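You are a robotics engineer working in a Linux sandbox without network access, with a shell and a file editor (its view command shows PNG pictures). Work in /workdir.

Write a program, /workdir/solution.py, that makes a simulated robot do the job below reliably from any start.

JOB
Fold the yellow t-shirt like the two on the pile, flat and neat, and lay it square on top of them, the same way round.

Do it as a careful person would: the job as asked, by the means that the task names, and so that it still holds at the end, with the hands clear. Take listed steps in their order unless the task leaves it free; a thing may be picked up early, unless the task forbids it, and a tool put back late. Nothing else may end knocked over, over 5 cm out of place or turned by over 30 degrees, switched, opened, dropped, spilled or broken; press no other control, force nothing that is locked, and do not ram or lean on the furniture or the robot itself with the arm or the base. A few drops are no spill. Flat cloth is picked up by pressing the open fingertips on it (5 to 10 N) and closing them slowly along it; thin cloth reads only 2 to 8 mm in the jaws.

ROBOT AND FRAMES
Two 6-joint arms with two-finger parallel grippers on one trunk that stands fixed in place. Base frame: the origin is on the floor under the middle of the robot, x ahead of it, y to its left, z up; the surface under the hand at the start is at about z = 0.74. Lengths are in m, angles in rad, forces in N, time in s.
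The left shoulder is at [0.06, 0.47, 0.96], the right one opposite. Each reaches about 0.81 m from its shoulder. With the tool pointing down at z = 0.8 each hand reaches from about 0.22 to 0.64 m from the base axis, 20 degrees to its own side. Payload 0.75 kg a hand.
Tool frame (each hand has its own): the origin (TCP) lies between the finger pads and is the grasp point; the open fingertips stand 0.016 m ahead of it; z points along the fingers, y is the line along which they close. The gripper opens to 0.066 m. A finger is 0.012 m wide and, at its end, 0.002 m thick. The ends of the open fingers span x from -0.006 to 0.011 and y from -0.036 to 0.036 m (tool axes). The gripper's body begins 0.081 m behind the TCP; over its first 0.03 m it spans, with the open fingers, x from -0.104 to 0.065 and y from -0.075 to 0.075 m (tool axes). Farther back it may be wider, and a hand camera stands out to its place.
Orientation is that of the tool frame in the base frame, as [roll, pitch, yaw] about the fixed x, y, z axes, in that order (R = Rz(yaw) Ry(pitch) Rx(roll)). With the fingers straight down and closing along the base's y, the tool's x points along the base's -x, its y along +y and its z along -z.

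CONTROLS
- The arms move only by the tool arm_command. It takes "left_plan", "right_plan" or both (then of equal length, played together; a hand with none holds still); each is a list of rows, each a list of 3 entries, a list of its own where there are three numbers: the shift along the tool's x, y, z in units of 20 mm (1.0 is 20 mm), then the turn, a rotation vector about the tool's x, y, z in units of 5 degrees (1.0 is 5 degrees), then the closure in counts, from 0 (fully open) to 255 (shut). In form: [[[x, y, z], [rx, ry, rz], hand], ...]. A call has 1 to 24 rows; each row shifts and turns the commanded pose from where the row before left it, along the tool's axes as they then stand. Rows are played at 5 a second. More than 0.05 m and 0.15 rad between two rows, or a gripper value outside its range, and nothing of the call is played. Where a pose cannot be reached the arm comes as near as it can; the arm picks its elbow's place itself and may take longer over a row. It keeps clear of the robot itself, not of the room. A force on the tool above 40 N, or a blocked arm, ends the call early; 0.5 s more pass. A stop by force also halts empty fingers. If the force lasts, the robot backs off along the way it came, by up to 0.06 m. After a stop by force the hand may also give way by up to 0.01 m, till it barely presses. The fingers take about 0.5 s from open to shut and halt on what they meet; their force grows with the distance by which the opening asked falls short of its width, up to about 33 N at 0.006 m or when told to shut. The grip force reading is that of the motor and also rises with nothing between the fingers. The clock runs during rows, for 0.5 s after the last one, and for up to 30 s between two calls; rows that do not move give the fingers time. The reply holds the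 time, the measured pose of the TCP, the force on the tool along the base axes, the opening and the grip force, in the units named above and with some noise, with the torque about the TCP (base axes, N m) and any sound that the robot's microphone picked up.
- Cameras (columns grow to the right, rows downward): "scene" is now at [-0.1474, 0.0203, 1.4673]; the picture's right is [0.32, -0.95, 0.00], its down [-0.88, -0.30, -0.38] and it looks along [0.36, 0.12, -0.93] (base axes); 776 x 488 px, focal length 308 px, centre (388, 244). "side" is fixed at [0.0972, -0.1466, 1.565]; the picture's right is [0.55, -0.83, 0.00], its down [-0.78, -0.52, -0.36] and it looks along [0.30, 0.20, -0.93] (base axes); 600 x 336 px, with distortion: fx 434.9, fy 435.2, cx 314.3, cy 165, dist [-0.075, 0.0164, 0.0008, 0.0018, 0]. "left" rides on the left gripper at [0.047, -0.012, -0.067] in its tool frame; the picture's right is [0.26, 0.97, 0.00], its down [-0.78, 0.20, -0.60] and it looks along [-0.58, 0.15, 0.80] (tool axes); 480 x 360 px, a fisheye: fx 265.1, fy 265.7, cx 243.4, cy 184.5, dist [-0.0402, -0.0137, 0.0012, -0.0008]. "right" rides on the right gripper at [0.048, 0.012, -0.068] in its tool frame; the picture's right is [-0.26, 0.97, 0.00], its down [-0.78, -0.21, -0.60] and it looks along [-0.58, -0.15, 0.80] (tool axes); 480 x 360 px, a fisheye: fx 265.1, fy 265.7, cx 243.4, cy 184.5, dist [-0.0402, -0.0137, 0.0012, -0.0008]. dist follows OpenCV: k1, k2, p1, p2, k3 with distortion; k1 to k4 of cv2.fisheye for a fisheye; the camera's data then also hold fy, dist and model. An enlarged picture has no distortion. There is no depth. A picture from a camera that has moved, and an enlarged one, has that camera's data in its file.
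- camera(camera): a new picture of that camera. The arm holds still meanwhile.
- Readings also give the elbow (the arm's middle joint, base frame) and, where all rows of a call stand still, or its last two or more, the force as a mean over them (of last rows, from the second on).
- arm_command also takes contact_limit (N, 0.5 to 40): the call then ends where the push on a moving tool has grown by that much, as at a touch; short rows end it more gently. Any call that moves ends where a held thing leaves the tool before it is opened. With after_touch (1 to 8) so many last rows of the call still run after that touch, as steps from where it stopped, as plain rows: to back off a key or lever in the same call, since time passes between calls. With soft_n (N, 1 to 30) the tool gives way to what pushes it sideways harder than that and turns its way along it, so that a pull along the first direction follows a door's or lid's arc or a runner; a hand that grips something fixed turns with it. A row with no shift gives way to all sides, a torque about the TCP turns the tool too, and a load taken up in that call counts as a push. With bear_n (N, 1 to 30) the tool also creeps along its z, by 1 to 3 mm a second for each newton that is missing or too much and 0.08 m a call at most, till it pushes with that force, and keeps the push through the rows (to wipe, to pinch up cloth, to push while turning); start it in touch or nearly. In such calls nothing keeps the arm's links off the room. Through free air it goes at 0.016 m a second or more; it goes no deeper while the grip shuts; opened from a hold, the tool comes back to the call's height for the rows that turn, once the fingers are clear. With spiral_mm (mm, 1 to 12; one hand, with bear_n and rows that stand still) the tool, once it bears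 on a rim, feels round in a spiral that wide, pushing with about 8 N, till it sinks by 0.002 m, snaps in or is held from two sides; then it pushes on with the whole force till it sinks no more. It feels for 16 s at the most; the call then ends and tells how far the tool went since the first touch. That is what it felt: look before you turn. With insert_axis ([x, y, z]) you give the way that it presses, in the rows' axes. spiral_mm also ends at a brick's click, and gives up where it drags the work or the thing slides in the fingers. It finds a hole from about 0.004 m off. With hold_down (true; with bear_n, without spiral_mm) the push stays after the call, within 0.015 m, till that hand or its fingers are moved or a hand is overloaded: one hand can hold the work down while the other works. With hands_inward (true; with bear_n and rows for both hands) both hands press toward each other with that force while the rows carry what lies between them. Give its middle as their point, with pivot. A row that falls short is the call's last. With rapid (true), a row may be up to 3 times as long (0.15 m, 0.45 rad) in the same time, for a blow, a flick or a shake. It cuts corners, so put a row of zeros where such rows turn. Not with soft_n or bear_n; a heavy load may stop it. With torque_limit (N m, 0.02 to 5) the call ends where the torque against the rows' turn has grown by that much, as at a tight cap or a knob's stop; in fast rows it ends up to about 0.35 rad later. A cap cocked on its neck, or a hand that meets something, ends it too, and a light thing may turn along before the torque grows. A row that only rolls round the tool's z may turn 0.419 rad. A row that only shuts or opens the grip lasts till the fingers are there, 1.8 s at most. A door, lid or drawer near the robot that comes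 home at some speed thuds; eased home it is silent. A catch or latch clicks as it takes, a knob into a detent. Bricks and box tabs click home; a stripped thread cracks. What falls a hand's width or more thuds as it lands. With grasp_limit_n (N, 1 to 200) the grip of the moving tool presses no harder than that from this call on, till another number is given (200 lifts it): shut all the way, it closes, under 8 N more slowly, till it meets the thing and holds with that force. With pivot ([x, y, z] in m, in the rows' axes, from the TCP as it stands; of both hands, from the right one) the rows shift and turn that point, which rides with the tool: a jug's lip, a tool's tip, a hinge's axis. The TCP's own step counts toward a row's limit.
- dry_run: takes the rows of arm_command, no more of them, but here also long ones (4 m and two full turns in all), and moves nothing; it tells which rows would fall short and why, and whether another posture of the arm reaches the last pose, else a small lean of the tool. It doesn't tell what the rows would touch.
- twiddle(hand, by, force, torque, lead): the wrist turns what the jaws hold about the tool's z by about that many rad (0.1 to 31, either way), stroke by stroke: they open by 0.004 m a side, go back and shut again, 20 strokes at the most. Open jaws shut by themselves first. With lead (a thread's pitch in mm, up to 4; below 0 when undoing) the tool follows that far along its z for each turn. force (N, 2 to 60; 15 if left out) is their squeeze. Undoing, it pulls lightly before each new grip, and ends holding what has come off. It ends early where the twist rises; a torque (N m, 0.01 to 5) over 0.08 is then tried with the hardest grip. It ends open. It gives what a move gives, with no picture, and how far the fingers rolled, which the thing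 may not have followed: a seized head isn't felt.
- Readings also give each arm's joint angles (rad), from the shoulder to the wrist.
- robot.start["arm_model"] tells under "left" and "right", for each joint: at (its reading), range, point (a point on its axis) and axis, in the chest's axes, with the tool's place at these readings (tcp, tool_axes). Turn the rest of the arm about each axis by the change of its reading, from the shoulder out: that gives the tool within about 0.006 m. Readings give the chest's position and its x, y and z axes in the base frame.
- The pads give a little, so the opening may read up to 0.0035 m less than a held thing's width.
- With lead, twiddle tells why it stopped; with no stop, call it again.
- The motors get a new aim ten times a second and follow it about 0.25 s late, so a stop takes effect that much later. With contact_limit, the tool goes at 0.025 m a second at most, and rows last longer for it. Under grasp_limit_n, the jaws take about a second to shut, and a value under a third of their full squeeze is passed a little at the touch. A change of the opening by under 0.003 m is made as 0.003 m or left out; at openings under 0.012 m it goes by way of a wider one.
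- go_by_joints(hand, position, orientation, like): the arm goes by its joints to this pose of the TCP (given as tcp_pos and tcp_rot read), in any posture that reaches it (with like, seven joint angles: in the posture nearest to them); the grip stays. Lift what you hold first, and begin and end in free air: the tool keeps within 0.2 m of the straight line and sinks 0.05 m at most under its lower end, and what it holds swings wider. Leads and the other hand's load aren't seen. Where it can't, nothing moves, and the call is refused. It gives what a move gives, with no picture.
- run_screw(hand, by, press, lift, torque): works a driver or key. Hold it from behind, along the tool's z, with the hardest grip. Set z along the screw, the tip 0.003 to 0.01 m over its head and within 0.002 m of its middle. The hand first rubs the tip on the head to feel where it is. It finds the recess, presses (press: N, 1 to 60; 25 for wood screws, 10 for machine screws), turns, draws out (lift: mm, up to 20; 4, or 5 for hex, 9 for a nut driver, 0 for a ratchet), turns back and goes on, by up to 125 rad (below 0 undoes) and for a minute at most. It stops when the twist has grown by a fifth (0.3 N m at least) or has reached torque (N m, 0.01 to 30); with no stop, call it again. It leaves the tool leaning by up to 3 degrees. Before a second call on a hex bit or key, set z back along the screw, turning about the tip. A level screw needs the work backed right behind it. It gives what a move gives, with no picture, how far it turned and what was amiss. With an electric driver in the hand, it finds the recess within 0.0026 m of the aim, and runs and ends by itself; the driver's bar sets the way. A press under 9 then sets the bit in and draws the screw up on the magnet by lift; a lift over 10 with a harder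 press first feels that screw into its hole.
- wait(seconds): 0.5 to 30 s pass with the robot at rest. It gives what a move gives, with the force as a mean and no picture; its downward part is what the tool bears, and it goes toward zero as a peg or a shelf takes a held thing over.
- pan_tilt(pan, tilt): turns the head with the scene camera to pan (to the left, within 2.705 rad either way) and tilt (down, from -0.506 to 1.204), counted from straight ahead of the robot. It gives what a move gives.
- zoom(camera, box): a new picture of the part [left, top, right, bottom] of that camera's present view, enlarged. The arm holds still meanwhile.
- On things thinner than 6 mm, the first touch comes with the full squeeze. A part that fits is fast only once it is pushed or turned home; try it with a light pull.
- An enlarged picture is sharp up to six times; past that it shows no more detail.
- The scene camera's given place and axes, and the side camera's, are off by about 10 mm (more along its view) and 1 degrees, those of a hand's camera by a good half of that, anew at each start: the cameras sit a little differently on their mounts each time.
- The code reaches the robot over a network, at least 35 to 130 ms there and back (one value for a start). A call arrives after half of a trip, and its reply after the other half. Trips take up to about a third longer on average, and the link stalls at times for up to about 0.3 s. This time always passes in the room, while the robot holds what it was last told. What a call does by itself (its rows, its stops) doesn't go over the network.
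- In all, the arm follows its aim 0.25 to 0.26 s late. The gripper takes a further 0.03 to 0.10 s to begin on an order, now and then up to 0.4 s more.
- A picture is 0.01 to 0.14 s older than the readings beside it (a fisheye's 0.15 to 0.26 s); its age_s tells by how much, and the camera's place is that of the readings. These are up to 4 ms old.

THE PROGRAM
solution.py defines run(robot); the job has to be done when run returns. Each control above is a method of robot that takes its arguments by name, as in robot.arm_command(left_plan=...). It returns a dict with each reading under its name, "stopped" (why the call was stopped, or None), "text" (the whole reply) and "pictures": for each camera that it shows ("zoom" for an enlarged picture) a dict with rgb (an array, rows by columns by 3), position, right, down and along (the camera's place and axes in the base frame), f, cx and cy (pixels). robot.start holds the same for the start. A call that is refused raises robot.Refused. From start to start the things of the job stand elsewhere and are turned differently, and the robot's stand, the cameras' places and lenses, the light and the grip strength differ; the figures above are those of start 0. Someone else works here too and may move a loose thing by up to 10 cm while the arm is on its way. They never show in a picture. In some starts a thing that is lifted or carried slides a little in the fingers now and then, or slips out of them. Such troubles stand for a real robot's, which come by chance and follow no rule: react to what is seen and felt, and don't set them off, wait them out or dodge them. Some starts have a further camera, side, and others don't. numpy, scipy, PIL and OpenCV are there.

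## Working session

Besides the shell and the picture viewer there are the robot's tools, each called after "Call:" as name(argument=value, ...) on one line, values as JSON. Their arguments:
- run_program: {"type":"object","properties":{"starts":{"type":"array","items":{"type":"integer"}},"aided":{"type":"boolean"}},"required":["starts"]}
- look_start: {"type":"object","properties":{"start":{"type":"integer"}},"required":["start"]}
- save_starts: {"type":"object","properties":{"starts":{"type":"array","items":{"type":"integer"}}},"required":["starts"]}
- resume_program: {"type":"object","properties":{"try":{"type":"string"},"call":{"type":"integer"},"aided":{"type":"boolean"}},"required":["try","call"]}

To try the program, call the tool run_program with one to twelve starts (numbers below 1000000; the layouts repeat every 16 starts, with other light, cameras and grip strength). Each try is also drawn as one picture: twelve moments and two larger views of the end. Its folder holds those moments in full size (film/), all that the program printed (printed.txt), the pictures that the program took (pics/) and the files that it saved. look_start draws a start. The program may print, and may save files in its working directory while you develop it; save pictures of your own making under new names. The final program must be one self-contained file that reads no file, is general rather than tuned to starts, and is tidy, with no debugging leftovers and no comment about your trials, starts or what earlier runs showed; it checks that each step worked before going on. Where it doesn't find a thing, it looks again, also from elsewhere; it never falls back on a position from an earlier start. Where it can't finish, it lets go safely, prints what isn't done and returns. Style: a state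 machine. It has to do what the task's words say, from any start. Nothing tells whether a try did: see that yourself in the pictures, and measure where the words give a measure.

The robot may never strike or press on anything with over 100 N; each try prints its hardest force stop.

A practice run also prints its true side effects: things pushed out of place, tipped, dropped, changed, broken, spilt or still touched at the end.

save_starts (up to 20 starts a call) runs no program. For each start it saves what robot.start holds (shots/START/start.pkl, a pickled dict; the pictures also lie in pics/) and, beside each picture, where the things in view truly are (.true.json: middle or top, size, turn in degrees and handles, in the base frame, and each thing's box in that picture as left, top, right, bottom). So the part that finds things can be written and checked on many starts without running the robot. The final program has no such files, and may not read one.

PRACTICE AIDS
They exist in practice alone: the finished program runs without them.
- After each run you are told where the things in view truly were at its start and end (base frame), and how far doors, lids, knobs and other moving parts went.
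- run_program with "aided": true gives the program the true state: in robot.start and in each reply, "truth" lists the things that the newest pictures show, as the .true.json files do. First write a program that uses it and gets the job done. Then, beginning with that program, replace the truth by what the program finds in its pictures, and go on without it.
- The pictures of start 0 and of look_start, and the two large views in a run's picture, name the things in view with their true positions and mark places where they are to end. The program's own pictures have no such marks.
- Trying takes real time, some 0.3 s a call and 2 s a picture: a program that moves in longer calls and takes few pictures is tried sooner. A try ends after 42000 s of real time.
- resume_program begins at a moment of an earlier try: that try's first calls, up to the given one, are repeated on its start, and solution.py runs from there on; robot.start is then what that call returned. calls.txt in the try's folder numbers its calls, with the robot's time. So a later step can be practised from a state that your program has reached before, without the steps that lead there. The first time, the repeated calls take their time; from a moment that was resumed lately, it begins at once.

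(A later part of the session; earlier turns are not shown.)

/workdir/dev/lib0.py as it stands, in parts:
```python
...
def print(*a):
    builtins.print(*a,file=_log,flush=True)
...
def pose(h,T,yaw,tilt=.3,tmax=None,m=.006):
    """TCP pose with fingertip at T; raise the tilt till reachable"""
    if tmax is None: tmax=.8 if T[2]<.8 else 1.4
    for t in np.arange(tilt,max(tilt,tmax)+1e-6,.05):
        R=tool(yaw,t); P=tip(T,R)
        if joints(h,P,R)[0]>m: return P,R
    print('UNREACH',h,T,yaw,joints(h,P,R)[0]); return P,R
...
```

```bash
cd /workdir; cat dev/src/z_debug.py dev/build.py dev/x_cal.py dev/last.sh dev/stack.py; tail -40 runs/010_start9/log.txt; echo ------; tail -30 runs/010_start11/log.txt
```

```text
import time as _time, os as _os, pickle as _pickle
np.set_printoptions(precision=3, suppress=True, linewidth=200)
_t0 = _time.time(); _logf = open('log.txt', 'a'); _shots = []
def log(*a): print(*a, file=_logf, flush=True)
def log_move(arms, rows):
    r = arms.reading
    log(f"  . t={r['time_s']} real={_time.time()-_t0:.0f} n={len(rows)}", *[f"{h[0]}:{arms.measured(h).tip} lag{np.round(arms.lag(h)*1000).astype(int)} F{np.round(r[h+'_ft_force']).astype(int)} o={r[h+'_opening']*1000:.1f}" for h in rows[0]])
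def log_truth(reply, tag=''):
    t = [x for x in reply.get('truth') or [] if 'own_corners' in x]
    if t: log('   truth', tag, t[0]['own_corners'], t[0]['neck'], 'open', t[0]['lies_open'], 'top', t[0]['top_z'])
def keep(rgb, tag='', S=390):
    im = np.ascontiguousarray(rgb[:, :, ::-1]); cv2.imwrite(f'v{len(_shots):02d}_{tag.split(" ")[0]}.jpg', im); k = min(S/im.shape[1], S/im.shape[0])
    im = cv2.resize(im, None, fx=k, fy=k, interpolation=cv2.INTER_AREA)[:S, :S]
    o = np.zeros((S, S, 3), np.uint8); o[:im.shape[0], :im.shape[1]] = im
    cv2.putText(o, f"{len(_shots)} {tag}", (3, 14), 0, .48, (255, 0, 0), 2); _shots.append(o)
    t = _shots + [o*0]*(-len(_shots) % 4)
    cv2.imwrite('mont0.jpg', np.vstack([np.hstack(t[i:i+4]) for i in range(0, len(t), 4)]))
def dump(name, obj): _pickle.dump(obj, open(name + '.pkl', 'wb'))
def start_no():
    import re; return int(re.search(r'start(\d+)', _os.getcwd()).group(1))
"""build.py final | dev [extra.py]  -> solution.py ;  lib -> dev/sol.py"""
import sys,glob,re
mode=sys.argv[1]
parts=[open(f).read() for f in sorted(glob.glob('/workdir/dev/src/[a-y]*.py'))]
src='\n\n'.join(parts)
if mode=='final':
    src=''.join(l for l in src.splitlines(True) if not l.rstrip().endswith('#D'))
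else:
    src+='\n\n'+open('/workdir/dev/src/z_debug.py').read()
    for f in sys.argv[2:]: src+='\n\n'+open(f).read()
compile(src,'solution.py','exec')
open('/workdir/dev/sol.py' if mode=='lib' else '/workdir/solution.py','w').write(src)
def run(robot):
    A=Arms(robot); robot.pan_tilt(pan=0.0,tilt=HEAD_TILT); cam=robot.camera(camera='scene')['pictures']['scene']; D={'truth':robot.start['truth'],'obs':[],'touch':[]}
    def zoom(P,half):
        d=np.array(P)-cam['position']; z=d@cam['along']; u=cam['cx']+cam['f']*d@cam['right']/z; v=cam['cy']+cam['f']*d@cam['down']/z; w=half*cam['f']/z
        return robot.zoom(camera='scene',box=[int(u-w),int(v-w*.62),int(u+w),int(v+w*.62)])['pictures']['zoom']
    A.move({'left':[Waypoint(at([.22,.55],.28),tool_rotation(-.3,.2),0)],'right':[Waypoint(at([.22,-.55],.28),tool_rotation(.3,.2),0)]})
    D['wide']=zoom([.45,0,.74],.62); D['heap']=zoom(D['truth'][0]['centre'],.25); D['pile']=zoom(D['truth'][1]['centre'],.2)
    def obs():
        m={h:A.measured(h) for h in HANDS}; a,b=m['left'].tip,m['right'].tip
        D['obs'].append((zoom((a+b)/2,abs(a[1]-b[1])/2+.08),{h:(m[h].tip,m[h].rot.as_matrix()) for h in HANDS}))
    for l,r,yaw,p,z in [([.33,.15],[.33,-.12],1.5,.7,.1),([.55,.12],[.55,-.12],1.3,.75,.1),([.42,.3],[.42,-.3],1.5,.6,.09),([.4,.1],[.4,-.1],1.4,.8,.3),([.4,.2],[.4,-.15],.0,.0,.1)]:
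        A.move({'left':[Waypoint(at(l,z),tool_rotation(-yaw,p))],'right':[Waypoint(at(r,z),tool_rotation(yaw,p))]}); obs()
    c=np.array(D['truth'][0]['centre'][:2])
    for h,xy,yaw,p in [('left',c+[-.03,.18],-1.4,.3),('left',c+[.05,.19],-.2,.2),('left',[.62,.22],-.5,.5),('right',[.64,-.08],.6,.7),('right',[.69,-.33],.3,.4)]:
        R=tool_rotation(yaw,p)
        A.move({h:[Waypoint(at(xy,.12),R,.03),Waypoint(at(xy,.025))]}); A.move({h:[Waypoint(at(xy,-.011))]},speed=.08)
        D['touch'].append((h,A.measured(h).tip,A.lag(h),A.reading[h+'_ft_force'])); log('TOUCH',*D['touch'][-1])
        A.move({h:[Waypoint(at(xy,.12))]})
    dump('data',D)
    try:
        A.move({'right':[Waypoint(at([.45,-.3],.25),tool_rotation(0,0))]})
        r=robot.arm_command(right_plan=[[[-2,0,0],[0,0,0],100]]*10); log(r['stopped'],[l for l in r['text'].splitlines() if not l.startswith(("left_", "chest", "head"))])
        r=robot.arm_command(right_plan=[[[2,0,0],[0,0,0],100]]*2); log(r['right_tcp_pos'])
    except Exception as e: log(e)
#!/bin/bash
cd /workdir; d=$(ls -d runs/* | tail -1); echo $d; date; cut -c1-${1:-215} $d/log.txt; rm -f tmp/a.jpg; python3 dev/stack.py "$d/mont*.jpg"
import sys,cv2,numpy as np,glob
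ims=[cv2.imread(f) for a in sys.argv[1:] for f in sorted(glob.glob(a))]
w=max(i.shape[1] for i in ims)
cv2.imwrite('/workdir/tmp/a.jpg',np.vstack([np.pad(i,((0,0),(0,w-i.shape[1]),(0,0))) for i in ims]))
  . t=3.6 real=10 n=9 l:[0.221 0.55  1.017] lag[ 1  0 -3] F[-1 -1  0] o=0.0 r:[ 0.22  -0.55   1.017] lag[ 0  0 -3] F[-1  0 -1] o=0.0
  . t=6.7 real=21 n=11 l:[0.328 0.15  0.843] lag[-2  0  3] F[-6  4  3] o=0.0 r:[ 0.328 -0.123  0.843] lag[-2 -3  3] F[-6 -5  3] o=0.0
  . t=8.3 real=25 n=5 l:[0.548 0.119 0.843] lag[-2 -1  3] F[-10   5   2] o=0.0 r:[ 0.548 -0.122  0.842] lag[-2 -2  2] F[-11  -5   2] o=0.0
  . t=10.0 real=30 n=5 l:[0.421 0.296 0.825] lag[ 1 -4 -5] F[ 9 -2 -7] o=0.0 r:[ 0.422 -0.296  0.828] lag[ 2  4 -2] F[ 8  2 -7] o=0.0
  . t=12.0 real=36 n=7 l:[0.397 0.101 1.03 ] lag[ -3   1 -10] F[ 1  0 -4] o=0.0 r:[ 0.399 -0.102  1.031] lag[-1 -2 -9] F[-1  0 -4] o=0.0
  . t=15.0 real=45 n=11 l:[0.398 0.2   0.841] lag[-2  0  1] F[-8  6  1] o=0.0 r:[ 0.398 -0.15   0.841] lag[-2  0  1] F[-8 -8  0] o=0.0
  . t=18.1 real=52 n=12 l:[0.351 0.108 0.772] lag[ 2 -1  7] F[0 0 4] o=30.0
  . t=19.2 real=56 n=3 l:[0.351 0.109 0.741] lag[ 2  0 12] F[-9 13 24] o=29.0
TOUCH left [0.351 0.109 0.741] [ 0.002 -0.     0.012] [-8.8, 12.8, 23.9]
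  . t=20.4 real=59 n=3 l:[0.347 0.112 0.85 ] lag[ -2   3 -10] F[ 1 -1 -6] o=30.0
  . t=23.1 real=65 n=11 l:[0.43  0.114 0.77 ] lag[ 1 -5  5] F[ 1 -2  4] o=30.0
  . t=24.3 real=68 n=3 l:[0.429 0.114 0.742] lag[ 0 -5 13] F[-9  8 22] o=30.8
TOUCH left [0.429 0.114 0.742] [ 0.    -0.005  0.013] [-9.2, 7.9, 21.6]
  . t=25.4 real=71 n=3 l:[0.425 0.122 0.848] lag[ -4   3 -12] F[ 2  0 -6] o=30.0
  . t=27.4 real=75 n=7 l:[0.621 0.218 0.768] lag[ 1 -2  3] F[ 2 -1  4] o=30.0
  . t=28.6 real=78 n=3 l:[0.622 0.217 0.744] lag[ 2 -3 15] F[-16   8  19] o=29.8
TOUCH left [0.622 0.217 0.744] [ 0.002 -0.003  0.015] [-15.6, 7.7, 19.2]
  . t=29.7 real=81 n=3 l:[0.615 0.219 0.838] lag[ -5  -1 -22] F[ 3 -1 -6] o=30.0
  . t=32.1 real=86 n=9 r:[ 0.639 -0.081  0.764] lag[-1 -1 -1] F[-13 -10   4] o=30.0
  . t=33.2 real=88 n=3 r:[ 0.644 -0.077  0.744] lag[ 4  3 15] F[-16 -11  14] o=30.0
TOUCH right [ 0.644 -0.077  0.744] [0.004 0.003 0.015] [-16.5, -11.1, 14.5]
  . t=34.4 real=90 n=3 r:[ 0.636 -0.081  0.838] lag[ -4  -1 -22] F[ 1  1 -6] o=30.0
  . t=36.9 real=96 n=8 r:[ 0.691 -0.329  0.769] lag[1 1 4] F[-2 -1  3] o=30.0
  . t=38.0 real=99 n=3 r:[ 0.692 -0.329  0.742] lag[ 2  1 13] F[-19  -5  15] o=30.0
TOUCH right [ 0.692 -0.329  0.742] [0.002 0.001 0.013] [-19.0, -5.2, 15.2]
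  . t=39.2 real=102 n=3 r:[ 0.685 -0.33   0.838] lag[ -5   0 -22] F[ 2  0 -7] o=30.0
  . t=41.0 real=106 n=6 r:[ 0.454 -0.301  0.984] lag[ 4 -1 -6] F[12  5  1] o=30.0
None ['time_s: 42.6', 'right_tcp_pos: [0.5871, -0.2992, 1.0036]', 'right_tcp_rot: [3.136, -0.005, -3.14]', 'right_ft_force: [-6.7, -1.6, -0.7]', 'right_ft_torque: [-0.04, -0.24, -0.08]', 'right_opening: 0.04', 'right_finger_force: 0.2', 'right_joint angles: [0.311, 0.934, 0.0, 0.25, 0.009, 1.96, 0.311]', 'right_elbow: [0.3231, -0.3851, 1.0901]', 'right hand out of reach, approached as far as the arm can: row 4 (row 4: the arm is stretched; short by 0.024 m and 0.0 rad)', "right joints allow a turn about the tool's z of: [2.618, -3.316]"]
[0.5101, -0.3008, 0.9963]
------
  . t=3.9 real=11 n=10 l:[0.216 0.548 1.017] lag[-4 -2 -3] F[-2  0 -2] o=0.0 r:[ 0.217 -0.55   1.018] lag[-3  0 -2] F[-3  2 -5] o=0.0
  . t=6.8 real=20 n=11 l:[0.328 0.154 0.842] lag[-2  4  2] F[-5  3  2] o=0.0 r:[ 0.329 -0.121  0.843] lag[-1 -1  3] F[-4 -4  2] o=0.0
  . t=8.4 real=26 n=5 l:[0.545 0.119 0.84 ] lag[-5 -1  0] F[-11   4   3] o=0.0 r:[ 0.546 -0.119  0.842] lag[-4  1  2] F[-11  -4   2] o=0.0
  . t=10.1 real=30 n=5 l:[0.421 0.296 0.825] lag[ 1 -4 -5] F[10 -2 -4] o=0.0 r:[ 0.419 -0.298  0.825] lag[-1  2 -5] F[ 9  1 -5] o=0.0
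  . t=12.2 real=36 n=7 l:[0.4   0.102 1.032] lag[ 0  2 -8] F[-1  0 -5] o=0.0 r:[ 0.401 -0.102  1.03 ] lag[  1  -2 -10] F[-1  0 -6] o=0.0
  . t=15.0 real=44 n=11 l:[0.396 0.198 0.842] lag[-4 -2  2] F[-8  5  0] o=0.0 r:[ 0.399 -0.15   0.842] lag[-1  0  2] F[-8 -7  0] o=0.0
  . t=18.0 real=51 n=12 l:[0.392 0.178 0.773] lag[ 3 -3  8] F[ 1 -2  3] o=30.0
  . t=19.2 real=54 n=3 l:[0.392 0.179 0.742] lag[ 3 -2 13] F[-9  9 25] o=31.2
TOUCH left [0.392 0.179 0.742] [ 0.003 -0.002  0.013] [-9.4, 9.2, 25.0]
  . t=20.3 real=58 n=3 l:[0.386 0.183 0.851] lag[-3  2 -9] F[-1  0 -6] o=30.0
  . t=23.1 real=64 n=11 l:[0.472 0.188 0.773] lag[ 3 -3  8] F[ 1 -1  3] o=30.0
  . t=24.2 real=68 n=3 l:[0.471 0.187 0.741] lag[ 2 -4 12] F[-5  4 18] o=30.4
TOUCH left [0.471 0.187 0.741] [ 0.002 -0.004  0.012] [-5.2, 3.6, 17.7]
  . t=25.4 real=70 n=3 l:[0.464 0.192 0.847] lag[ -5   1 -13] F[ 0  0 -6] o=30.0
  . t=27.1 real=74 n=6 l:[0.623 0.219 0.767] lag[ 3 -1  2] F[-6  3  2] o=30.0
  . t=28.2 real=77 n=3 l:[0.624 0.218 0.741] lag[ 4 -2 12] F[-12   6  15] o=30.0
TOUCH left [0.624 0.218 0.741] [ 0.004 -0.002  0.012] [-11.5, 5.7, 14.8]
  . t=29.4 real=80 n=3 l:[0.618 0.219 0.843] lag[ -2  -1 -17] F[ 1 -1 -5] o=30.0
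  . t=31.7 real=85 n=9 r:[ 0.641 -0.084  0.766] lag[ 1 -4  1] F[-13  -9   4] o=30.0
  . t=32.9 real=88 n=3 r:[ 0.644 -0.081  0.742] lag[ 4 -1 13] F[-17 -10  13] o=30.0
TOUCH right [ 0.644 -0.081  0.742] [ 0.004 -0.001  0.013] [-16.7, -10.5, 12.6]
  . t=34.1 real=91 n=3 r:[ 0.638 -0.083  0.838] lag[ -2  -3 -22] F[ 2  2 -6] o=30.0
  . t=36.2 real=97 n=8 r:[ 0.693 -0.33   0.77 ] lag[3 0 5] F[1 0 4] o=30.0
  . t=37.4 real=99 n=3 r:[ 0.693 -0.33   0.742] lag[ 3  0 13] F[-5 -1 14] o=29.8
TOUCH right [ 0.693 -0.33   0.742] [0.003 0.    0.013] [-5.0, -0.8, 13.6]
  . t=38.5 real=102 n=3 r:[ 0.687 -0.329  0.838] lag[ -3   1 -22] F[ 2  0 -6] o=30.0
  . t=40.3 real=105 n=6 r:[ 0.455 -0.301  0.985] lag[ 5 -1 -5] F[12  5  1] o=30.0
None ['time_s: 41.8', 'right_tcp_pos: [0.5856, -0.2992, 1.0067]', 'right_tcp_rot: [3.138, 0.0, -3.14]', 'right_ft_force: [-11.7, -3.4, -2.4]', 'right_ft_torque: [0.09, -0.28, -0.02]', 'right_opening: 0.04', 'right_finger_force: 0.1', 'right_joint angles: [0.312, 0.902, 0.0, 0.304, 0.003, 1.936, 0.312]', 'right_elbow: [0.3189, -0.386, 1.099]', 'right hand out of reach, approached as far as the arm can: row 4 (row 4: the arm is stretched; short by 0.028 m and 0.0 rad)', "right joints allow a turn about the tool's z of: [2.618, -3.316]"]
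[0.5071, -0.2976, 0.9995]
```

```bash
cd /workdir; cat dev/lib0.py
```

```text
import numpy as np, cv2, time
from scipy.spatial.transform import Rotation as Rot, Slerp
np.set_printoptions(precision=3, suppress=True, linewidth=160)
H=('left','right')
SH={'left':np.array([.06,.47,.96]),'right':np.array([.06,-.47,.96])}
def unit(v):
    v=np.asarray(v,float); return v/np.linalg.norm(v)
def tool(yaw=0.,tilt=0.,roll=0.):
    """fingers down; yaw: direction in which -x tool points; tilt>0: fingers point toward that direction"""
    return Rot.from_euler('z',yaw)*Rot.from_euler('y',-tilt)*Rot.from_euler('x',roll)*Rot.from_euler('y',np.pi)
def project(p,P):
    d=np.asarray(P,float)-p['position']
    z=d@p['along']
    return np.stack([p['cx']+p['f']*(d@p['right'])/z,p['cy']+p['f']*(d@p['down'])/z],-1)
def ray(p,uv):
    uv=np.asarray(uv,float)
    return p['along']+((uv[...,0:1]-p['cx'])*p['right']+(uv[...,1:2]-p['cy'])*p['down'])/p['f']
def onplane(p,uv,z):
    d=ray(p,uv); return p['position']+d*((z-p['position'][2])/d[...,2:3])
class Bot:
    def __init__(s,robot,grip=None):
        s.r=robot; s.last=robot.start; s.n=0; s.t0=time.time()
        s.pos={};s.rot={};s.grip={}
        for h in H:
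            s.sync(h); s.grip[h]=0 if s.last[h+'_opening']>.06 else (255 if s.last[h+'_opening']<.012 else int(255*(1-s.last[h+'_opening']/.066)))
        s.cam=robot.start.get('pictures',{}).get('scene'); s.shots=[]
    def mpos(s,h): return np.array(s.last[h+'_tcp_pos'])
    def mrot(s,h): return Rot.from_euler('xyz',s.last[h+'_tcp_rot'])
    def sync(s,h): s.pos[h]=s.mpos(h); s.rot[h]=s.mrot(h)
    def info(s,tag=''):
        l=s.last
        print(f"[{tag}] t={l['time_s']} real={time.time()-s.t0:.0f} stop={l['stopped']}",*[f"{h[0]}: {s.mpos(h)} err{(s.mpos(h)-s.pos[h])*1000} F{l[h+'_ft_force']} o={l[h+'_opening']}" for h in H])
    def play(s,paths,**kw):
        """paths: hand-> list of (pos,rot,grip)"""
        n=max(len(v) for v in paths.values())
        for h in paths: paths[h]=list(paths[h])+[paths[h][-1]]*(n-len(paths[h]))
        for i in range(0,n,24):
            a={}
            for h,pp in paths.items():
                rows=[]
                for P,R,g in pp[i:i+24]:
                    rows.append([(s.rot[h].inv().apply(P-s.pos[h])/.02).tolist(),((s.rot[h].inv()*R).as_rotvec()/np.radians(5)).tolist(),int(g)])
                    s.pos[h]=np.array(P,float);s.rot[h]=R;s.grip[h]=g
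                a[h+'_plan']=rows
            s.last=s.r.arm_command(**a,**kw)
            if s.last['stopped']:
                print('STOP',s.last['stopped'])
                for h in paths: s.sync(h)
                return False
        return True
    def move(s,left=None,right=None,speed=.2,**kw):
        """each: list of waypoints (pos,rot,grip) (None keeps); both hands equal number of waypoints"""
        W={h:(w if isinstance(w,list) else [w]) for h,w in zip(H,(left,right)) if w is not None}
        cur={h:(s.pos[h],s.rot[h],s.grip[h]) for h in W}; paths={h:[] for h in W}
        for k in range(max(len(w) for w in W.values())):
            tg={};n=1
            for h,w in W.items():
                t=list(w[min(k,len(w)-1)])+[None]*3
                tg[h]=tuple(c if x is None else x for x,c in zip(t[:3],cur[h]))
                tg[h]=(np.array(tg[h][0],float),)+tg[h][1:]
                n=max(n,int(np.ceil(np.linalg.norm(tg[h][0]-cur[h][0])/(speed*.2)-1e-6)),int(np.ceil((cur[h][1].inv()*tg[h][1]).magnitude()/(.44 if kw.get('rapid') else .145))))
            for h in W:
                rv=(cur[h][1].inv()*tg[h][1]).as_rotvec()
                for i in range(1,n+1):
                    f=i/n
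                    paths[h].append((cur[h][0]+(tg[h][0]-cur[h][0])*f,cur[h][1]*Rot.from_rotvec(rv*f),tg[h][2]))
                cur[h]=tg[h]
        return s.play(paths,**kw)
    def fingers(s,hands,g,n=3,**kw):
        return s.play({h:[(s.pos[h],s.rot[h],s.grip[h]+(g-s.grip[h])*(i+1)/n) for i in range(n)] for h in hands},**kw)
    def scene(s):
        r=s.r.camera(camera='scene'); s.cam=r['pictures']['scene']; s.truth=r.get('truth'); return s.cam
    def zoom(s,P,half,tag=None):
        if s.cam is None: s.scene()
        u,v=project(s.cam,P); w=half*s.cam['f']/((np.array(P)-s.cam['position'])@s.cam['along'])
        r=s.r.zoom(camera='scene',box=[int(max(0,u-w)),int(max(0,v-w*.62)),int(min(775,u+w)),int(min(487,v+w*.62))])
        s.truth=r.get('truth'); p=r['pictures']['zoom']; s.keep(p['rgb'],tag); return p
    def wrist(s,h,tag=None):
        p=s.r.camera(camera=h)['pictures'][h]; s.keep(p['rgb'],tag); return p
    def keep(s,rgb,tag=None):
        im=np.ascontiguousarray(rgb[:,:,::-1]); k=min(520/im.shape[1],327/im.shape[0]); im=cv2.resize(im,None,fx=k,fy=k,interpolation=cv2.INTER_AREA)
        o=np.zeros((327,520,3),np.uint8); o[:im.shape[0],:im.shape[1]]=im[:327,:520]
        cv2.putText(o,f"{len(s.shots)} {tag or ''}",(4,16),0,.55,(255,0,0),2); s.shots.append(o)
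        t=s.shots+[o*0]*(-len(s.shots)%3)
        for k in range(0,len(t),9):
            cv2.imwrite(f'mont{k//9}.jpg',np.vstack([np.hstack(t[i:i+3]) for i in range(k,min(len(t),k+9),3)]))
        if tag and s.truth:
            t=s.truth[0]; print('   truth',tag,{k:t.get(k) for k in('own_corners','neck','lies_open','top_z')})
ZT=.74
def start_no():
    import os,re
    return int(re.search(r'start(\d+)',os.getcwd()).group(1))
def tip(P,R):
    """TCP for fingertip at P"""
    return np.array(P,float)-R.apply([0,0,.016])
def pinch(b,G,opening=.045,press=.012,above=.07,n=5):
    """G: hand->(xy,R)"""
    g0=int(255*(1-opening/.066))
    b.move(**{h:[(tip([*p[:2],ZT+.12],R),R,g0),(tip([*p[:2],ZT+.03],R),)] for h,(p,R) in G.items()},speed=.22)
    off={h:np.r_[(b.mpos(h)-b.pos[h])[:2],0] for h in G}
    b.info('over')
    b.move(**{h:(tip([*p[:2],ZT-press],R)-off[h],) for h,(p,R) in G.items()},speed=.08)
    b.info('pressed')
    b.play({h:[(b.pos[h]+[0,0,.0003*(-1)**i],b.rot[h],g0+(255-g0)*min(1,(i+1)/n)) for i in range(n+1)] for h in G})
    b.info('closed')
def release(b,hands,up=.1,g=60):
    b.play({h:[(b.pos[h]+[0,0,.0003*(-1)**i],b.rot[h],g) for i in range(3)]+[(b.pos[h]+[0,0,up*(i+1)/4],b.rot[h],g) for i in range(4)] for h in hands})
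PARK={'left':([.3,.45,1.0],tool(-.6,0.)),'right':([.3,-.45,1.0],tool(.6,0.))}
def park(b,hands=H):
    b.move(**{h:PARK[h] for h in hands},speed=.24)
def corners(b):
    b.truth=b.last.get('truth') or b.truth
    return np.array(b.truth[0]['own_corners'])
def joints(h,P,R):
    """-> (margin, q) elbow-up IK"""
    w=np.array(P,float)-R.apply([0,0,.1997])-SH[h]
    az=np.arctan2(w[1],w[0]); r=np.hypot(w[0],w[1]); d=np.linalg.norm(w)
    L1,L2=.3058,.3
    dd=min(d,.6055)
    el=np.arctan2(w[2],r)+np.arccos(np.clip((L1**2+dd**2-L2**2)/(2*L1*dd),-1,1))
    bend=np.pi-np.arccos(np.clip((L1**2+L2**2-dd**2)/(2*L1*L2),-1,1))
    F=Rot.from_euler('z',az)*Rot.from_euler('y',-(el-bend))
    z=(F.inv()*R).apply([0,0,1])
    pitch=np.arccos(np.clip(z[0],-1,1)); roll=np.arctan2(z[1],-z[2])
    return min(.6-d,(el-np.radians(10))*.15),dict(az=az,el=el,bend=bend,pitch=pitch,roll=roll)
import pickle,builtins
_log=open('log.txt','a')
def print(*a):
    builtins.print(*a,file=_log,flush=True)
def azim(h,P): return np.arctan2(P[1]-SH[h][1],P[0]-SH[h][0])
def wrap(a,p=2*np.pi): return (a+p/2)%p-p/2
def pose(h,T,yaw,tilt=.3,tmax=None,m=.006):
    """TCP pose with fingertip at T; raise the tilt till reachable"""
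    if tmax is None: tmax=.8 if T[2]<.8 else 1.4
    for t in np.arange(tilt,max(tilt,tmax)+1e-6,.05):
        R=tool(yaw,t); P=tip(T,R)
        if joints(h,P,R)[0]>m: return P,R
    print('UNREACH',h,T,yaw,joints(h,P,R)[0]); return P,R
def yaw_for(h,T,close):
    """yaw for closing along direction angle 'close'"""
    a=azim(h,T); return a+wrap(close+np.pi/2-a,np.pi)
def pinch(b,G,opening=.04,press=.007,tilt=.3,n=4,tag=None,up=.09):
    """G: hand->(xy,yaw)"""
    g0=int(255*(1-opening/.066))
    R={h:pose(h,np.r_[p[:2],ZT-press],y,tilt)[1] for h,(p,y) in G.items()}
    b.move(**{h:[(tip([*p[:2],ZT+up],R[h]),R[h],g0),(tip([*p[:2],ZT+.025],R[h]),)] for h,(p,_) in G.items()},speed=.24)
    off={h:np.r_[(b.mpos(h)-b.pos[h])[:2],0]*.7 for h in G}
    b.move(**{h:(tip([*p[:2],ZT-press],R[h])-off[h],) for h,(p,_) in G.items()},speed=.09)
    b.info('pressed')
    if tag:
        for h in G: b.wrist(h,tag)
    b.play({h:[(b.pos[h]+[0,0,.0006*(i+1)]+R[h].apply([.0012*(i%2),0,0]),b.rot[h],g0+(255-g0)*min(1,(i+1)/n)) for i in range(n+1)] for h in G})
    b.info('closed')
    return R
def release(b,hands,up=.1,g=120,shift=None):
    P={}
    for h in hands:
        d=np.zeros(3) if shift is None else np.array(shift[h])
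        P[h]=[(b.pos[h]+d*(i+1)/3+[0,0,.0015*(i+1)],b.rot[h],g) for i in range(3)]+[(b.pos[h]+d+[0,0,up*f],b.rot[h],g) for f in (.2,.55,1)]
    b.play(P)
PARK={'left':([.22,.52,1.0],tool(-.3,0.)),'right':([.22,-.52,1.0],tool(.3,0.))}
def topview(b,c,tag=None,half=.3):
    r=b.r.zoom(camera='scene',box=topbox(b,c,half)); p=r['pictures']['zoom']; b.truth=r.get('truth'); res=half*2/520
    X,Y=np.meshgrid(c[0]+(np.arange(440)[::-1]-220)*res,c[1]+(np.arange(520)[::-1]-260)*res,indexing='ij')
    uv=project(p,np.stack([X,Y,X*0+.745],-1)).astype(np.float32)
    im=cv2.remap(p['rgb'],uv[...,0],uv[...,1],cv2.INTER_LINEAR); b.keep(im,tag); return p
def topbox(b,c,half):
    uv=project(b.cam,np.array([[c[0]+i*half*.8,c[1]+j*half,.74] for i in(-1,1) for j in(-1,1)]))
    lo,hi=uv.min(0),uv.max(0); return [int(max(0,lo[0])),int(max(0,lo[1])),int(min(775,hi[0])),int(min(487,hi[1]))]
def both(b,pts,sep,tilt=.5,speed=.2,yaw=1.3,**kw):
    """pts: list of midpoints for two hands sep apart along y"""
    b.move(left=[pose('left',np.array(p)+[0,sep/2,0],-yaw,tilt) for p in pts],right=[pose('right',np.array(p)-[0,sep/2,0],yaw,tilt) for p in pts],speed=speed,**kw)
    b.info('both')
def resumed(robot,cmd=None):
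    robot.start=robot.wait(seconds=.5); b=Bot(robot); b.scene()
    for h,(p,R) in (cmd or {}).items(): b.pos[h]=np.array(p,float); b.rot[h]=R
    return b
class Top:
    def __init__(s,b,c,tag=None,half=.29,res=.00125,z=.745):
        r=b.r.zoom(camera='scene',box=topbox(b,c,half)); p=r['pictures']['zoom']; b.truth=r.get('truth'); s.p=p
        n=int(half/res); s.c=np.array(c[:2]); s.n=n; s.res=res
        g=(n-np.arange(2*n))*res; X,Y=np.meshgrid(c[0]+g,c[1]+g,indexing='ij')
        uv=project(p,np.stack([X,Y,X*0+z],-1)).astype(np.float32)
        s.rgb=cv2.remap(p['rgb'],uv[...,0],uv[...,1],cv2.INTER_LINEAR)
        R,G,B=cv2.GaussianBlur(s.rgb.astype(np.float32),(0,0),1).transpose(2,0,1); f=(2*G-R-B)/(G+10)
        m=((f>np.median(f[s.rgb[...,0]>60][::7]).clip(-.1,.12)+.18)&(G>40)).astype(np.uint8)
        m=cv2.morphologyEx(m,cv2.MORPH_OPEN,np.ones((3,3)))
        cs=cv2.findContours(m,cv2.RETR_EXTERNAL,cv2.CHAIN_APPROX_NONE)[0]; k=max(cs,key=cv2.contourArea)[:,0]
        s.out=s.c+(n-k[:,::-1])*res
        b.keep(s.rgb[int(n*.2):int(n*1.8)],tag)
def pinch2(b,G,opening=.032,press=.006,tilt=.3,n=3,up=.07,tag=None,anchor=1.):
    """G: hand->(xy of the anchored fingertip, unit dir from it to the sweeping finger)"""
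    g0=int(255*(1-opening/.066)); C={};R={};D={}
    for h,(p,d) in G.items():
        D[h]=np.r_[d[:2],0]; C[h]=np.r_[p[:2],ZT]+D[h]*opening/2
        R[h]=pose(h,C[h]-[0,0,press],yaw_for(h,C[h],np.arctan2(d[1],d[0])),tilt)[1]
    b.move(**{h:[(tip(C[h]+[0,0,up],R[h]),R[h],g0),(tip(C[h]+[0,0,.025],R[h]),)] for h in G},speed=.24)
    off={h:np.r_[(b.mpos(h)-b.pos[h])[:2],0]*.7 for h in G}
    P={}
    for h in G:
        T=tip(C[h],R[h])-off[h]
        P[h]=[(T+[0,0,z],R[h],g0) for z in (.01,-press,-press+.001)]
        P[h]+=[(T+[0,0,-press+.001]-D[h]*anchor*opening/2*(i+1)/n,R[h],g0+(255-g0)*(i+1)/n) for i in range(n)]
        E=P[h][-1][0]; P[h]+=[(E+[0,0,z],R[h],255) for z in (.002,.006,.015)]
    b.play(P); b.info('pinched')
    if tag:
        for h in G: b.wrist(h,tag)
    return R
def arc(A,B,R,h,n=6,z0=.01,z1=.012):
    A=np.r_[A[:2],ZT+z0];B=np.r_[B[:2],ZT+z1]
    return [(tip(A+(B-A)*(1-np.cos(a))/2+[0,0,h*np.sin(a)],R),R,255) for a in np.linspace(0,np.pi,n+1)[1:]]
def letgo(P,d,sweep=.025,g=170,up=.08):
    E,R,_=P[-1]; d=np.r_[d[:2],0]
    return P+[(E+d*sweep*f+[0,0,z],R,g) for f,z in((.1,0),(.4,0),(.8,0),(1,.01),(1,.04),(1,up))]
```

```bash
cd /workdir; ls runs/006_start20 runs/006_start20/pics runs/009_start20 runs/006_start4 runs/010_start9; cat runs/006_start20/calls.txt | cut -c1-150 | head -40; python3 dev/stack.py "runs/006_start20/mont*.jpg" "runs/009_start20/mont*.jpg"
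```

```text
runs/006_start20:
calls.txt
film
film.png
log.txt
mont0.jpg
pics
printed.txt
solution.py

runs/006_start20/pics:
000_left.json
000_left.png
000_right.json
000_right.png
000_scene.json
000_scene.png
000_side.json
000_side.png
002_scene.json
002_scene.png
009_zoom.json
009_zoom.png
014_zoom.json
014_zoom.png
021_zoom.json
021_zoom.png
026_zoom.json
026_zoom.png

runs/006_start4:
calls.txt
film
film.png
log.txt
mont0.jpg
pics
printed.txt
solution.py

runs/009_start20:
calls.txt
film
film.png
log.txt
mont0.jpg
pics
printed.txt
solution.py

runs/010_start9:
calls.txt
data.pkl
film
film.png
log.txt
pics
printed.txt
solution.py
1 1.2 s pan_tilt
2 1.3 s camera
3 4.4 s arm_command
4 5.4 s arm_command
5 7.0 s arm_command
6 8.2 s arm_command
7 10.7 s arm_command
8 10.8 s zoom
9 16.0 s arm_command
10 17.8 s arm_command
11 20.4 s arm_command
12 20.6 s zoom
13 24.2 s arm_command
14 25.3 s arm_command
15 27.1 s arm_command
16 30.5 s arm_command
17 30.6 s zoom
18 35.3 s arm_command
19 37.1 s arm_command
20 40.3 s arm_command
21 40.4 s zoom
```

View /workdir/tmp/a.jpg

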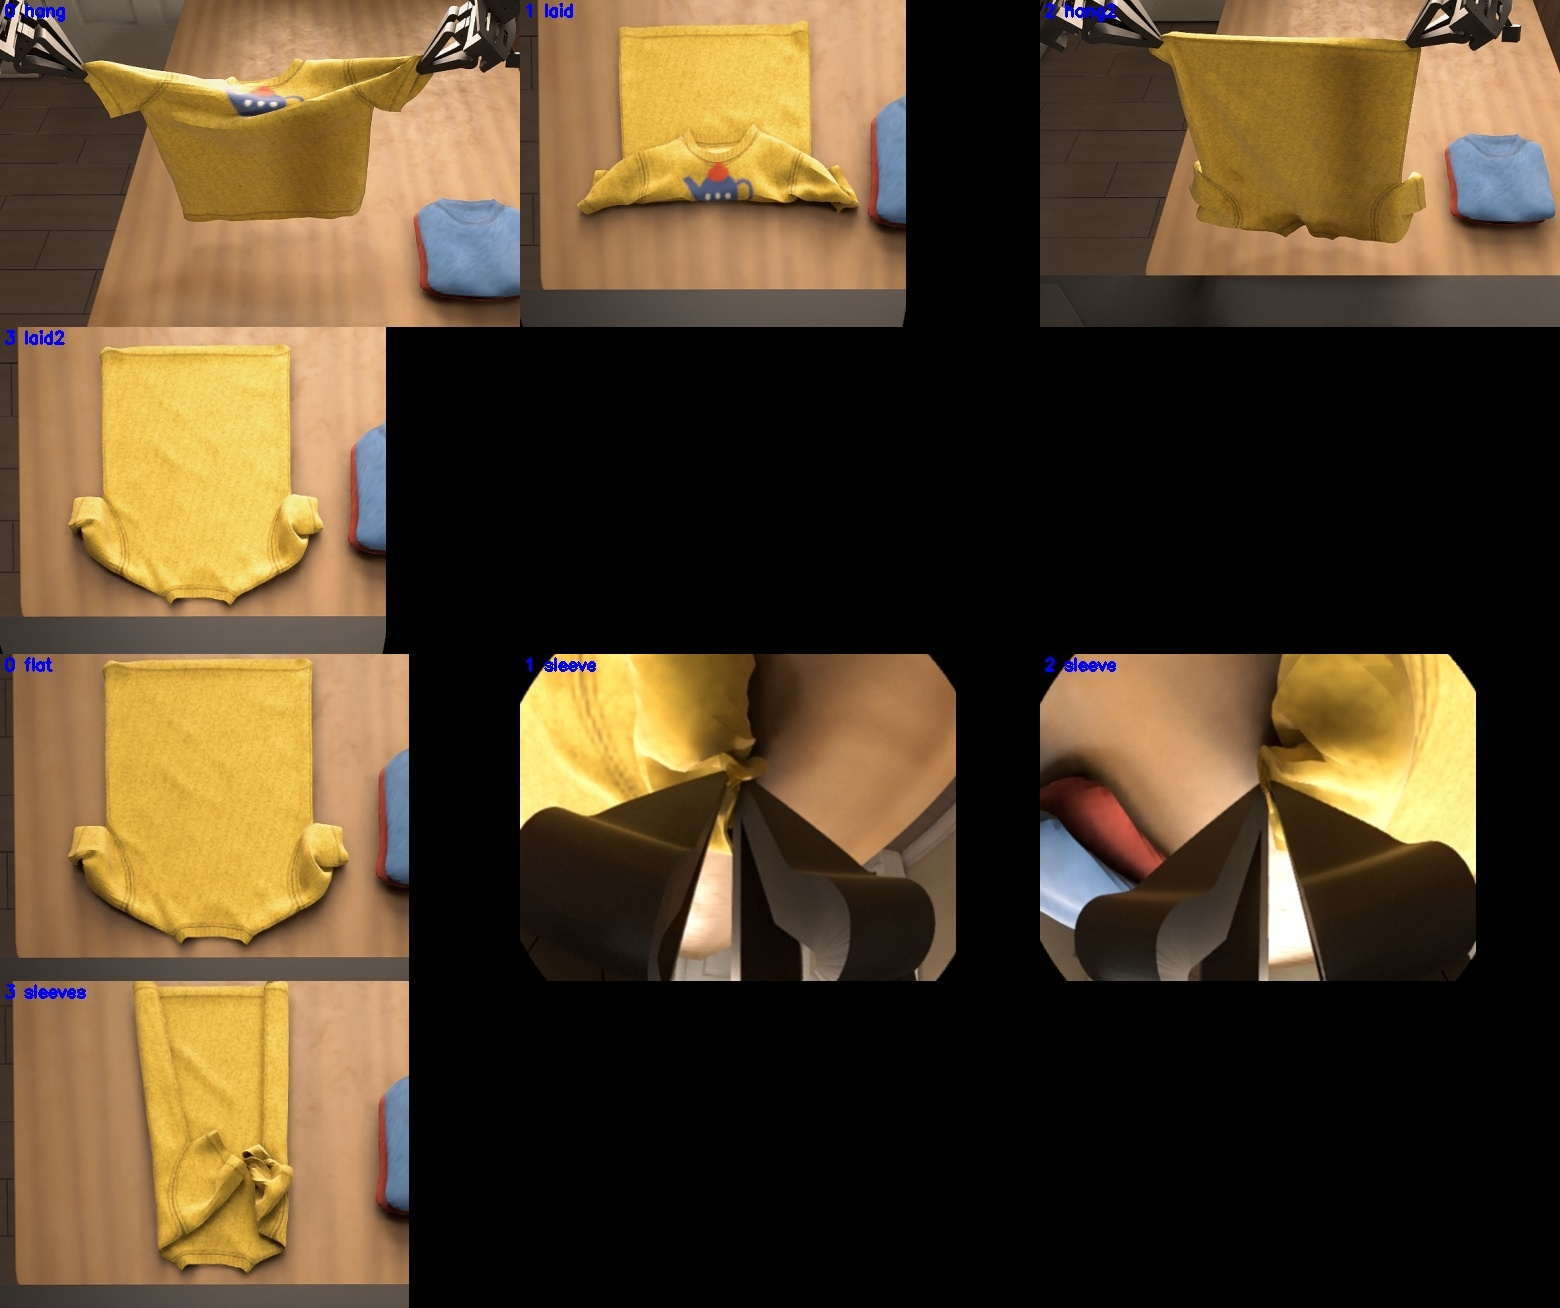

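View /workdir/start0/pics/000_scene.png

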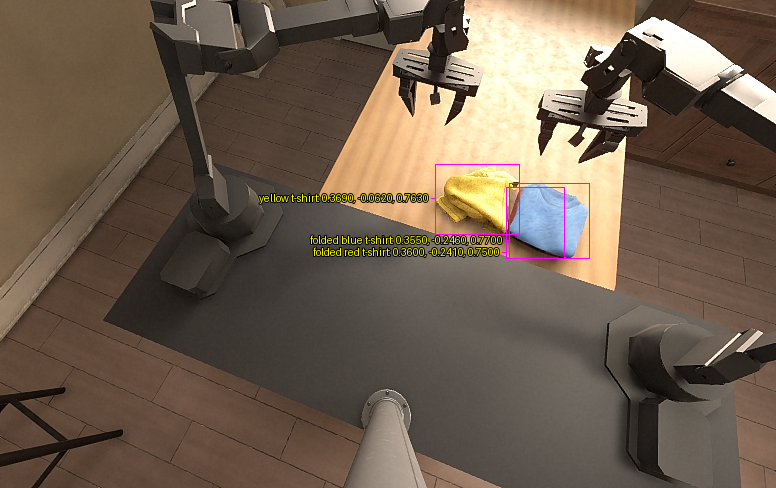

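```bash
cd /workdir
cat > tmp/ov.py <<'E'
import pickle,glob,numpy as np,cv2,json
np.set_printoptions(precision=3,suppress=True,linewidth=200)
ims=[]
for s in [0,1,2,3,5,7,8,10,11,13,14,15]:
    D=pickle.load(open(f'runs/005_start{s}/data.pkl','rb'))
    p=D['wide']; t=D['truth']
    print(s,[ (x['name'][:12],np.round(x['centre'],3).tolist(),x.get('yaw'),x.get('size')) for x in t])
    res=.003
    X,Y=np.meshgrid(.95-np.arange(280)*res,.62-np.arange(420)*res,indexing='ij')
    d=np.stack([X,Y,X*0+.74],-1)-p['position']; z=d@p['along']
    u=p['cx']+p['f']*(d@p['right'])/z; v=p['cy']+p['f']*(d@p['down'])/z
    im=cv2.remap(p['rgb'],u.astype('f'),v.astype('f'),1)[:,:,::-1].copy()
    for sy in(.47,-.47):
        for r in (.6,.73): cv2.circle(im,(int((.62-sy)/res),int((.95-.06)/res)),int(r/res),(0,255,0),1)
    cv2.putText(im,str(s),(5,20),0,.7,(0,0,255),2); ims.append(im)
cv2.imwrite('tmp/a.jpg',np.vstack([np.hstack(ims[i:i+4]) for i in range(0,12,4)]))
print(t)
E
python3 tmp/ov.py
```

```text
0 [('yellow t-shi', [0.369, -0.062, 0.763], None, None), ('folded blue ', [0.355, -0.246, 0.77], -97.0, [0.18, 0.199, 0.02]), ('folded red t', [0.36, -0.241, 0.75], -100.0, [0.18, 0.199, 0.02])]
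1 [('yellow t-shi', [0.421, -0.038, 0.763], None, None), ('folded blue ', [0.505, -0.319, 0.77], -74.0, [0.18, 0.199, 0.02]), ('folded red t', [0.509, -0.309, 0.75], -77.0, [0.18, 0.199, 0.02])]
2 [('yellow t-shi', [0.468, 0.116, 0.763], None, None), ('folded blue ', [0.538, -0.18, 0.77], -74.0, [0.18, 0.199, 0.02]), ('folded red t', [0.541, -0.17, 0.75], -77.0, [0.18, 0.199, 0.02])]
3 [('yellow t-shi', [0.335, 0.007, 0.763], None, None), ('folded blue ', [0.345, -0.295, 0.77], -80.0, [0.18, 0.199, 0.02]), ('folded red t', [0.35, -0.286, 0.75], -83.0, [0.18, 0.199, 0.02])]
5 [('yellow t-shi', [0.442, 0.005, 0.763], None, None), ('folded blue ', [0.397, -0.277, 0.77], -92.0, [0.18, 0.199, 0.02]), ('folded red t', [0.403, -0.272, 0.75], -94.0, [0.18, 0.199, 0.02])]
7 [('yellow t-shi', [0.396, -0.179, 0.763], None, None), ('folded blue ', [0.415, -0.45, 0.77], -96.0, [0.18, 0.199, 0.02]), ('folded red t', [0.42, -0.445, 0.75], -99.0, [0.18, 0.199, 0.02])]
8 [('yellow t-shi', [0.36, 0.118, 0.763], None, None), ('folded blue ', [0.418, -0.145, 0.77], -108.0, [0.18, 0.199, 0.02]), ('folded red t', [0.422, -0.142, 0.75], -111.0, [0.18, 0.199, 0.02])]
10 [('yellow t-shi', [0.506, -0.108, 0.763], None, None), ('folded blue ', [0.356, -0.332, 0.77], -130.0, [0.18, 0.199, 0.02]), ('folded red t', [0.365, -0.331, 0.75], -133.0, [0.18, 0.199, 0.02])]
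11 [('yellow t-shi', [0.419, 0.001, 0.763], None, None), ('folded blue ', [0.34, -0.284, 0.77], -104.0, [0.18, 0.199, 0.02]), ('folded red t', [0.344, -0.281, 0.75], -106.0, [0.18, 0.199, 0.02])]
13 [('yellow t-shi', [0.327, 0.021, 0.763], None, None), ('folded blue ', [0.348, -0.272, 0.77], -72.0, [0.18, 0.199, 0.02]), ('folded red t', [0.351, -0.261, 0.75], -75.0, [0.18, 0.199, 0.02])]
14 [('yellow t-shi', [0.432, -0.044, 0.763], None, None), ('folded blue ', [0.449, -0.237, 0.77], -83.0, [0.18, 0.199, 0.02]), ('folded red t', [0.454, -0.228, 0.75], -85.0, [0.18, 0.199, 0.02])]
15 [('yellow t-shi', [0.399, 0.097, 0.763], None, None), ('folded blue ', [0.439, -0.136, 0.77], -84.0, [0.18, 0.199, 0.02]), ('folded red t', [0.444, -0.128, 0.75], -86.0, [0.18, 0.199, 0.02])]
[{'name': 'yellow t-shirt', 'centre': [0.399, 0.097, 0.763], 'corners': [[0.283, 0.075, 0.744], [0.415, -0.015, 0.764], [0.495, 0.031, 0.753], [0.404, 0.218, 0.745]], 'top_z': 0.8, 'own_corners': [[0.309, 0.112, 0.742], [0.353, 0.031, 0.755], [0.419, -0.005, 0.752], [0.404, 0.205, 0.741]], 'lies_open': 0.24, 'neck': [0.487, 0.027, 0.755]}, {'name': 'folded blue t-shirt', 'centre': [0.439, -0.136, 0.77], 'size': [0.18, 0.199, 0.02], 'yaw': -84.0, 'tilt': 0, 'foot_top_z': [0.76, 0.781]}, {'name': 'folded red t-shirt', 'centre': [0.444, -0.128, 0.75], 'size': [0.18, 0.199, 0.02], 'yaw': -86.0, 'tilt': 0, 'foot_top_z': [0.737, 0.762]}]
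```

View /workdir/tmp/a.jpg

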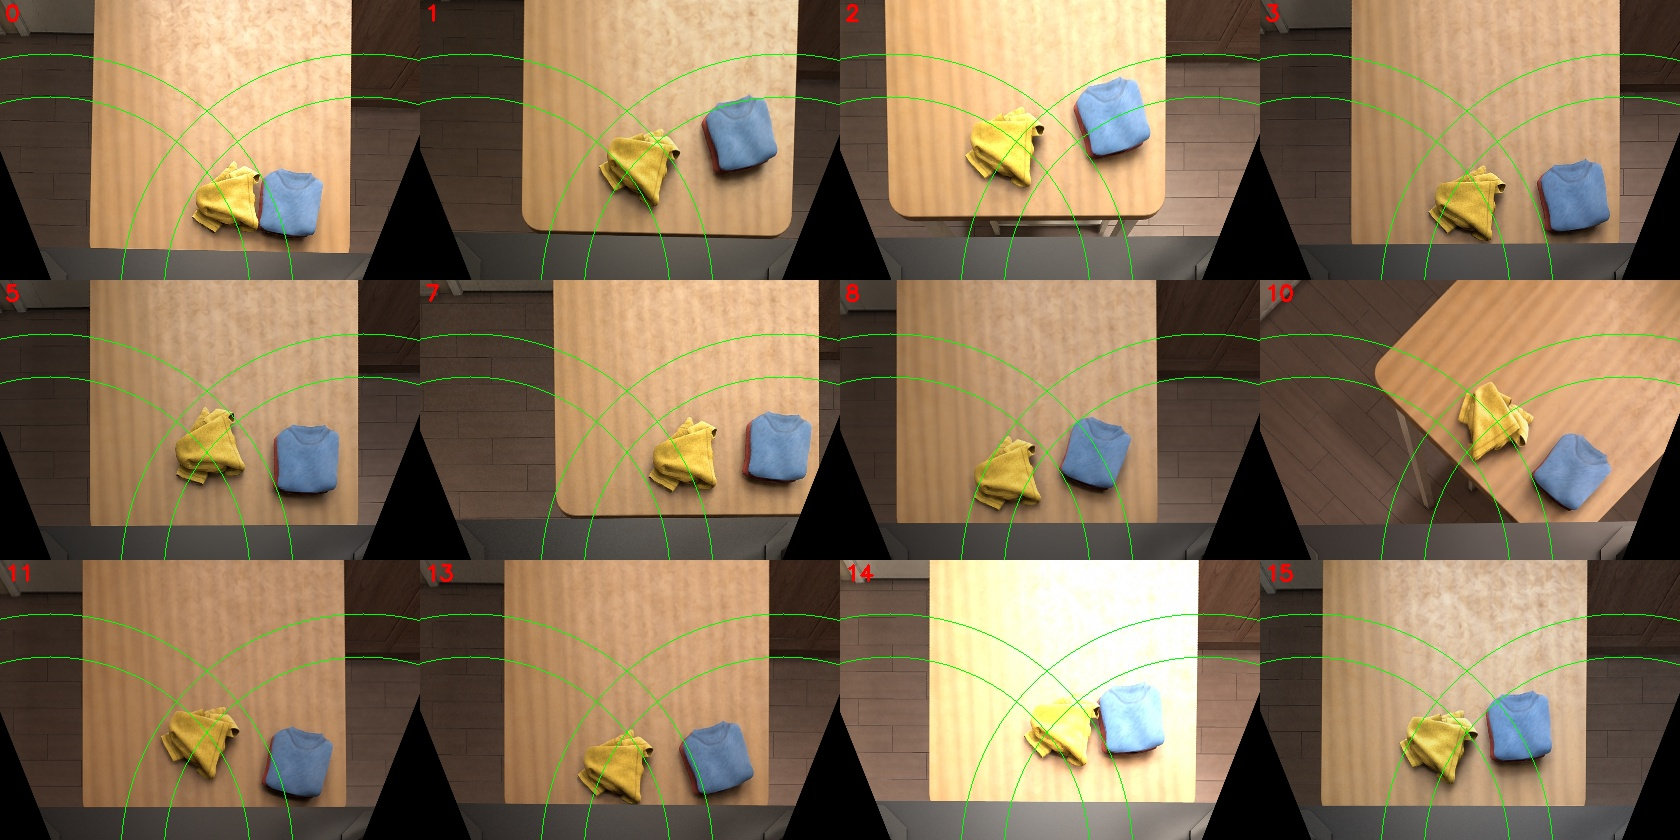

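```bash
cd /workdir; cat > tmp/cv1.py <<'E'
import pickle,glob,numpy as np,cv2,json
np.set_printoptions(precision=3,suppress=True,linewidth=200)
def project(p,P):
    d=np.asarray(P,float)-p['position']; z=d@p['along']
    return np.stack([p['cx']+p['f']*(d@p['right'])/z,p['cy']+p['f']*(d@p['down'])/z],-1)
rows=[]
for s in (9,11):
    D=pickle.load(open(f'runs/010_start{s}/data.pkl','rb'))
    for h in('left','right'):
        r=[]
        for p,m in D['obs']:
            im=p['rgb'][:,:,::-1].copy(); u=project(p,m[h][0]); z=(m[h][0]-p['position'])@p['along']; w=.07*p['f']/z
            cv2.circle(im,tuple(int(x) for x in u),2,(0,0,255),-1)
            M=np.array([[150/w,0,150-u[0]*150/w],[0,150/w,150-u[1]*150/w]]); r.append(cv2.warpAffine(im,M,(300,300)))
        rows.append(np.hstack(r))
cv2.imwrite('tmp/a.jpg',np.vstack(rows))
print({k:v for k,v in p.items() if k!='rgb'})
E
python3 tmp/cv1.py; ls runs/010_start14/pics runs/010_start5/pics; cat runs/010_start14/pics/003_zoom.json
```

```text
{'position': array([-0.119,  0.   ,  1.493]), 'right': array([ 0., -1.,  0.]), 'down': array([-0.75 , -0.   , -0.661]), 'along': array([ 0.661,  0.   , -0.75 ]), 'f': 1267.1, 'cx': 427.2, 'cy': 181.7, 'age_s': 0.037}
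runs/010_start14/pics:
000_left.json
000_left.png
000_right.json
000_right.png
000_scene.json
000_scene.png
000_side.json
000_side.png
002_scene.json
002_scene.png
004_zoom.json
004_zoom.png
005_zoom.json
005_zoom.png
006_zoom.json
006_zoom.png
009_zoom.json
009_zoom.png
011_zoom.json
011_zoom.png
013_zoom.json
013_zoom.png
016_zoom.json
016_zoom.png
018_zoom.json
018_zoom.png

runs/010_start5/pics:
000_left.json
000_left.png
000_right.json
000_right.png
000_scene.json
000_scene.png
000_side.json
000_side.png
002_scene.json
002_scene.png
004_zoom.json
004_zoom.png
005_zoom.json
005_zoom.png
006_zoom.json
006_zoom.png
009_zoom.json
009_zoom.png
011_zoom.json
011_zoom.png
013_zoom.json
013_zoom.png
016_zoom.json
016_zoom.png
018_zoom.json
018_zoom.pngcat: runs/010_start14/pics/003_zoom.json: No such file or directory
```

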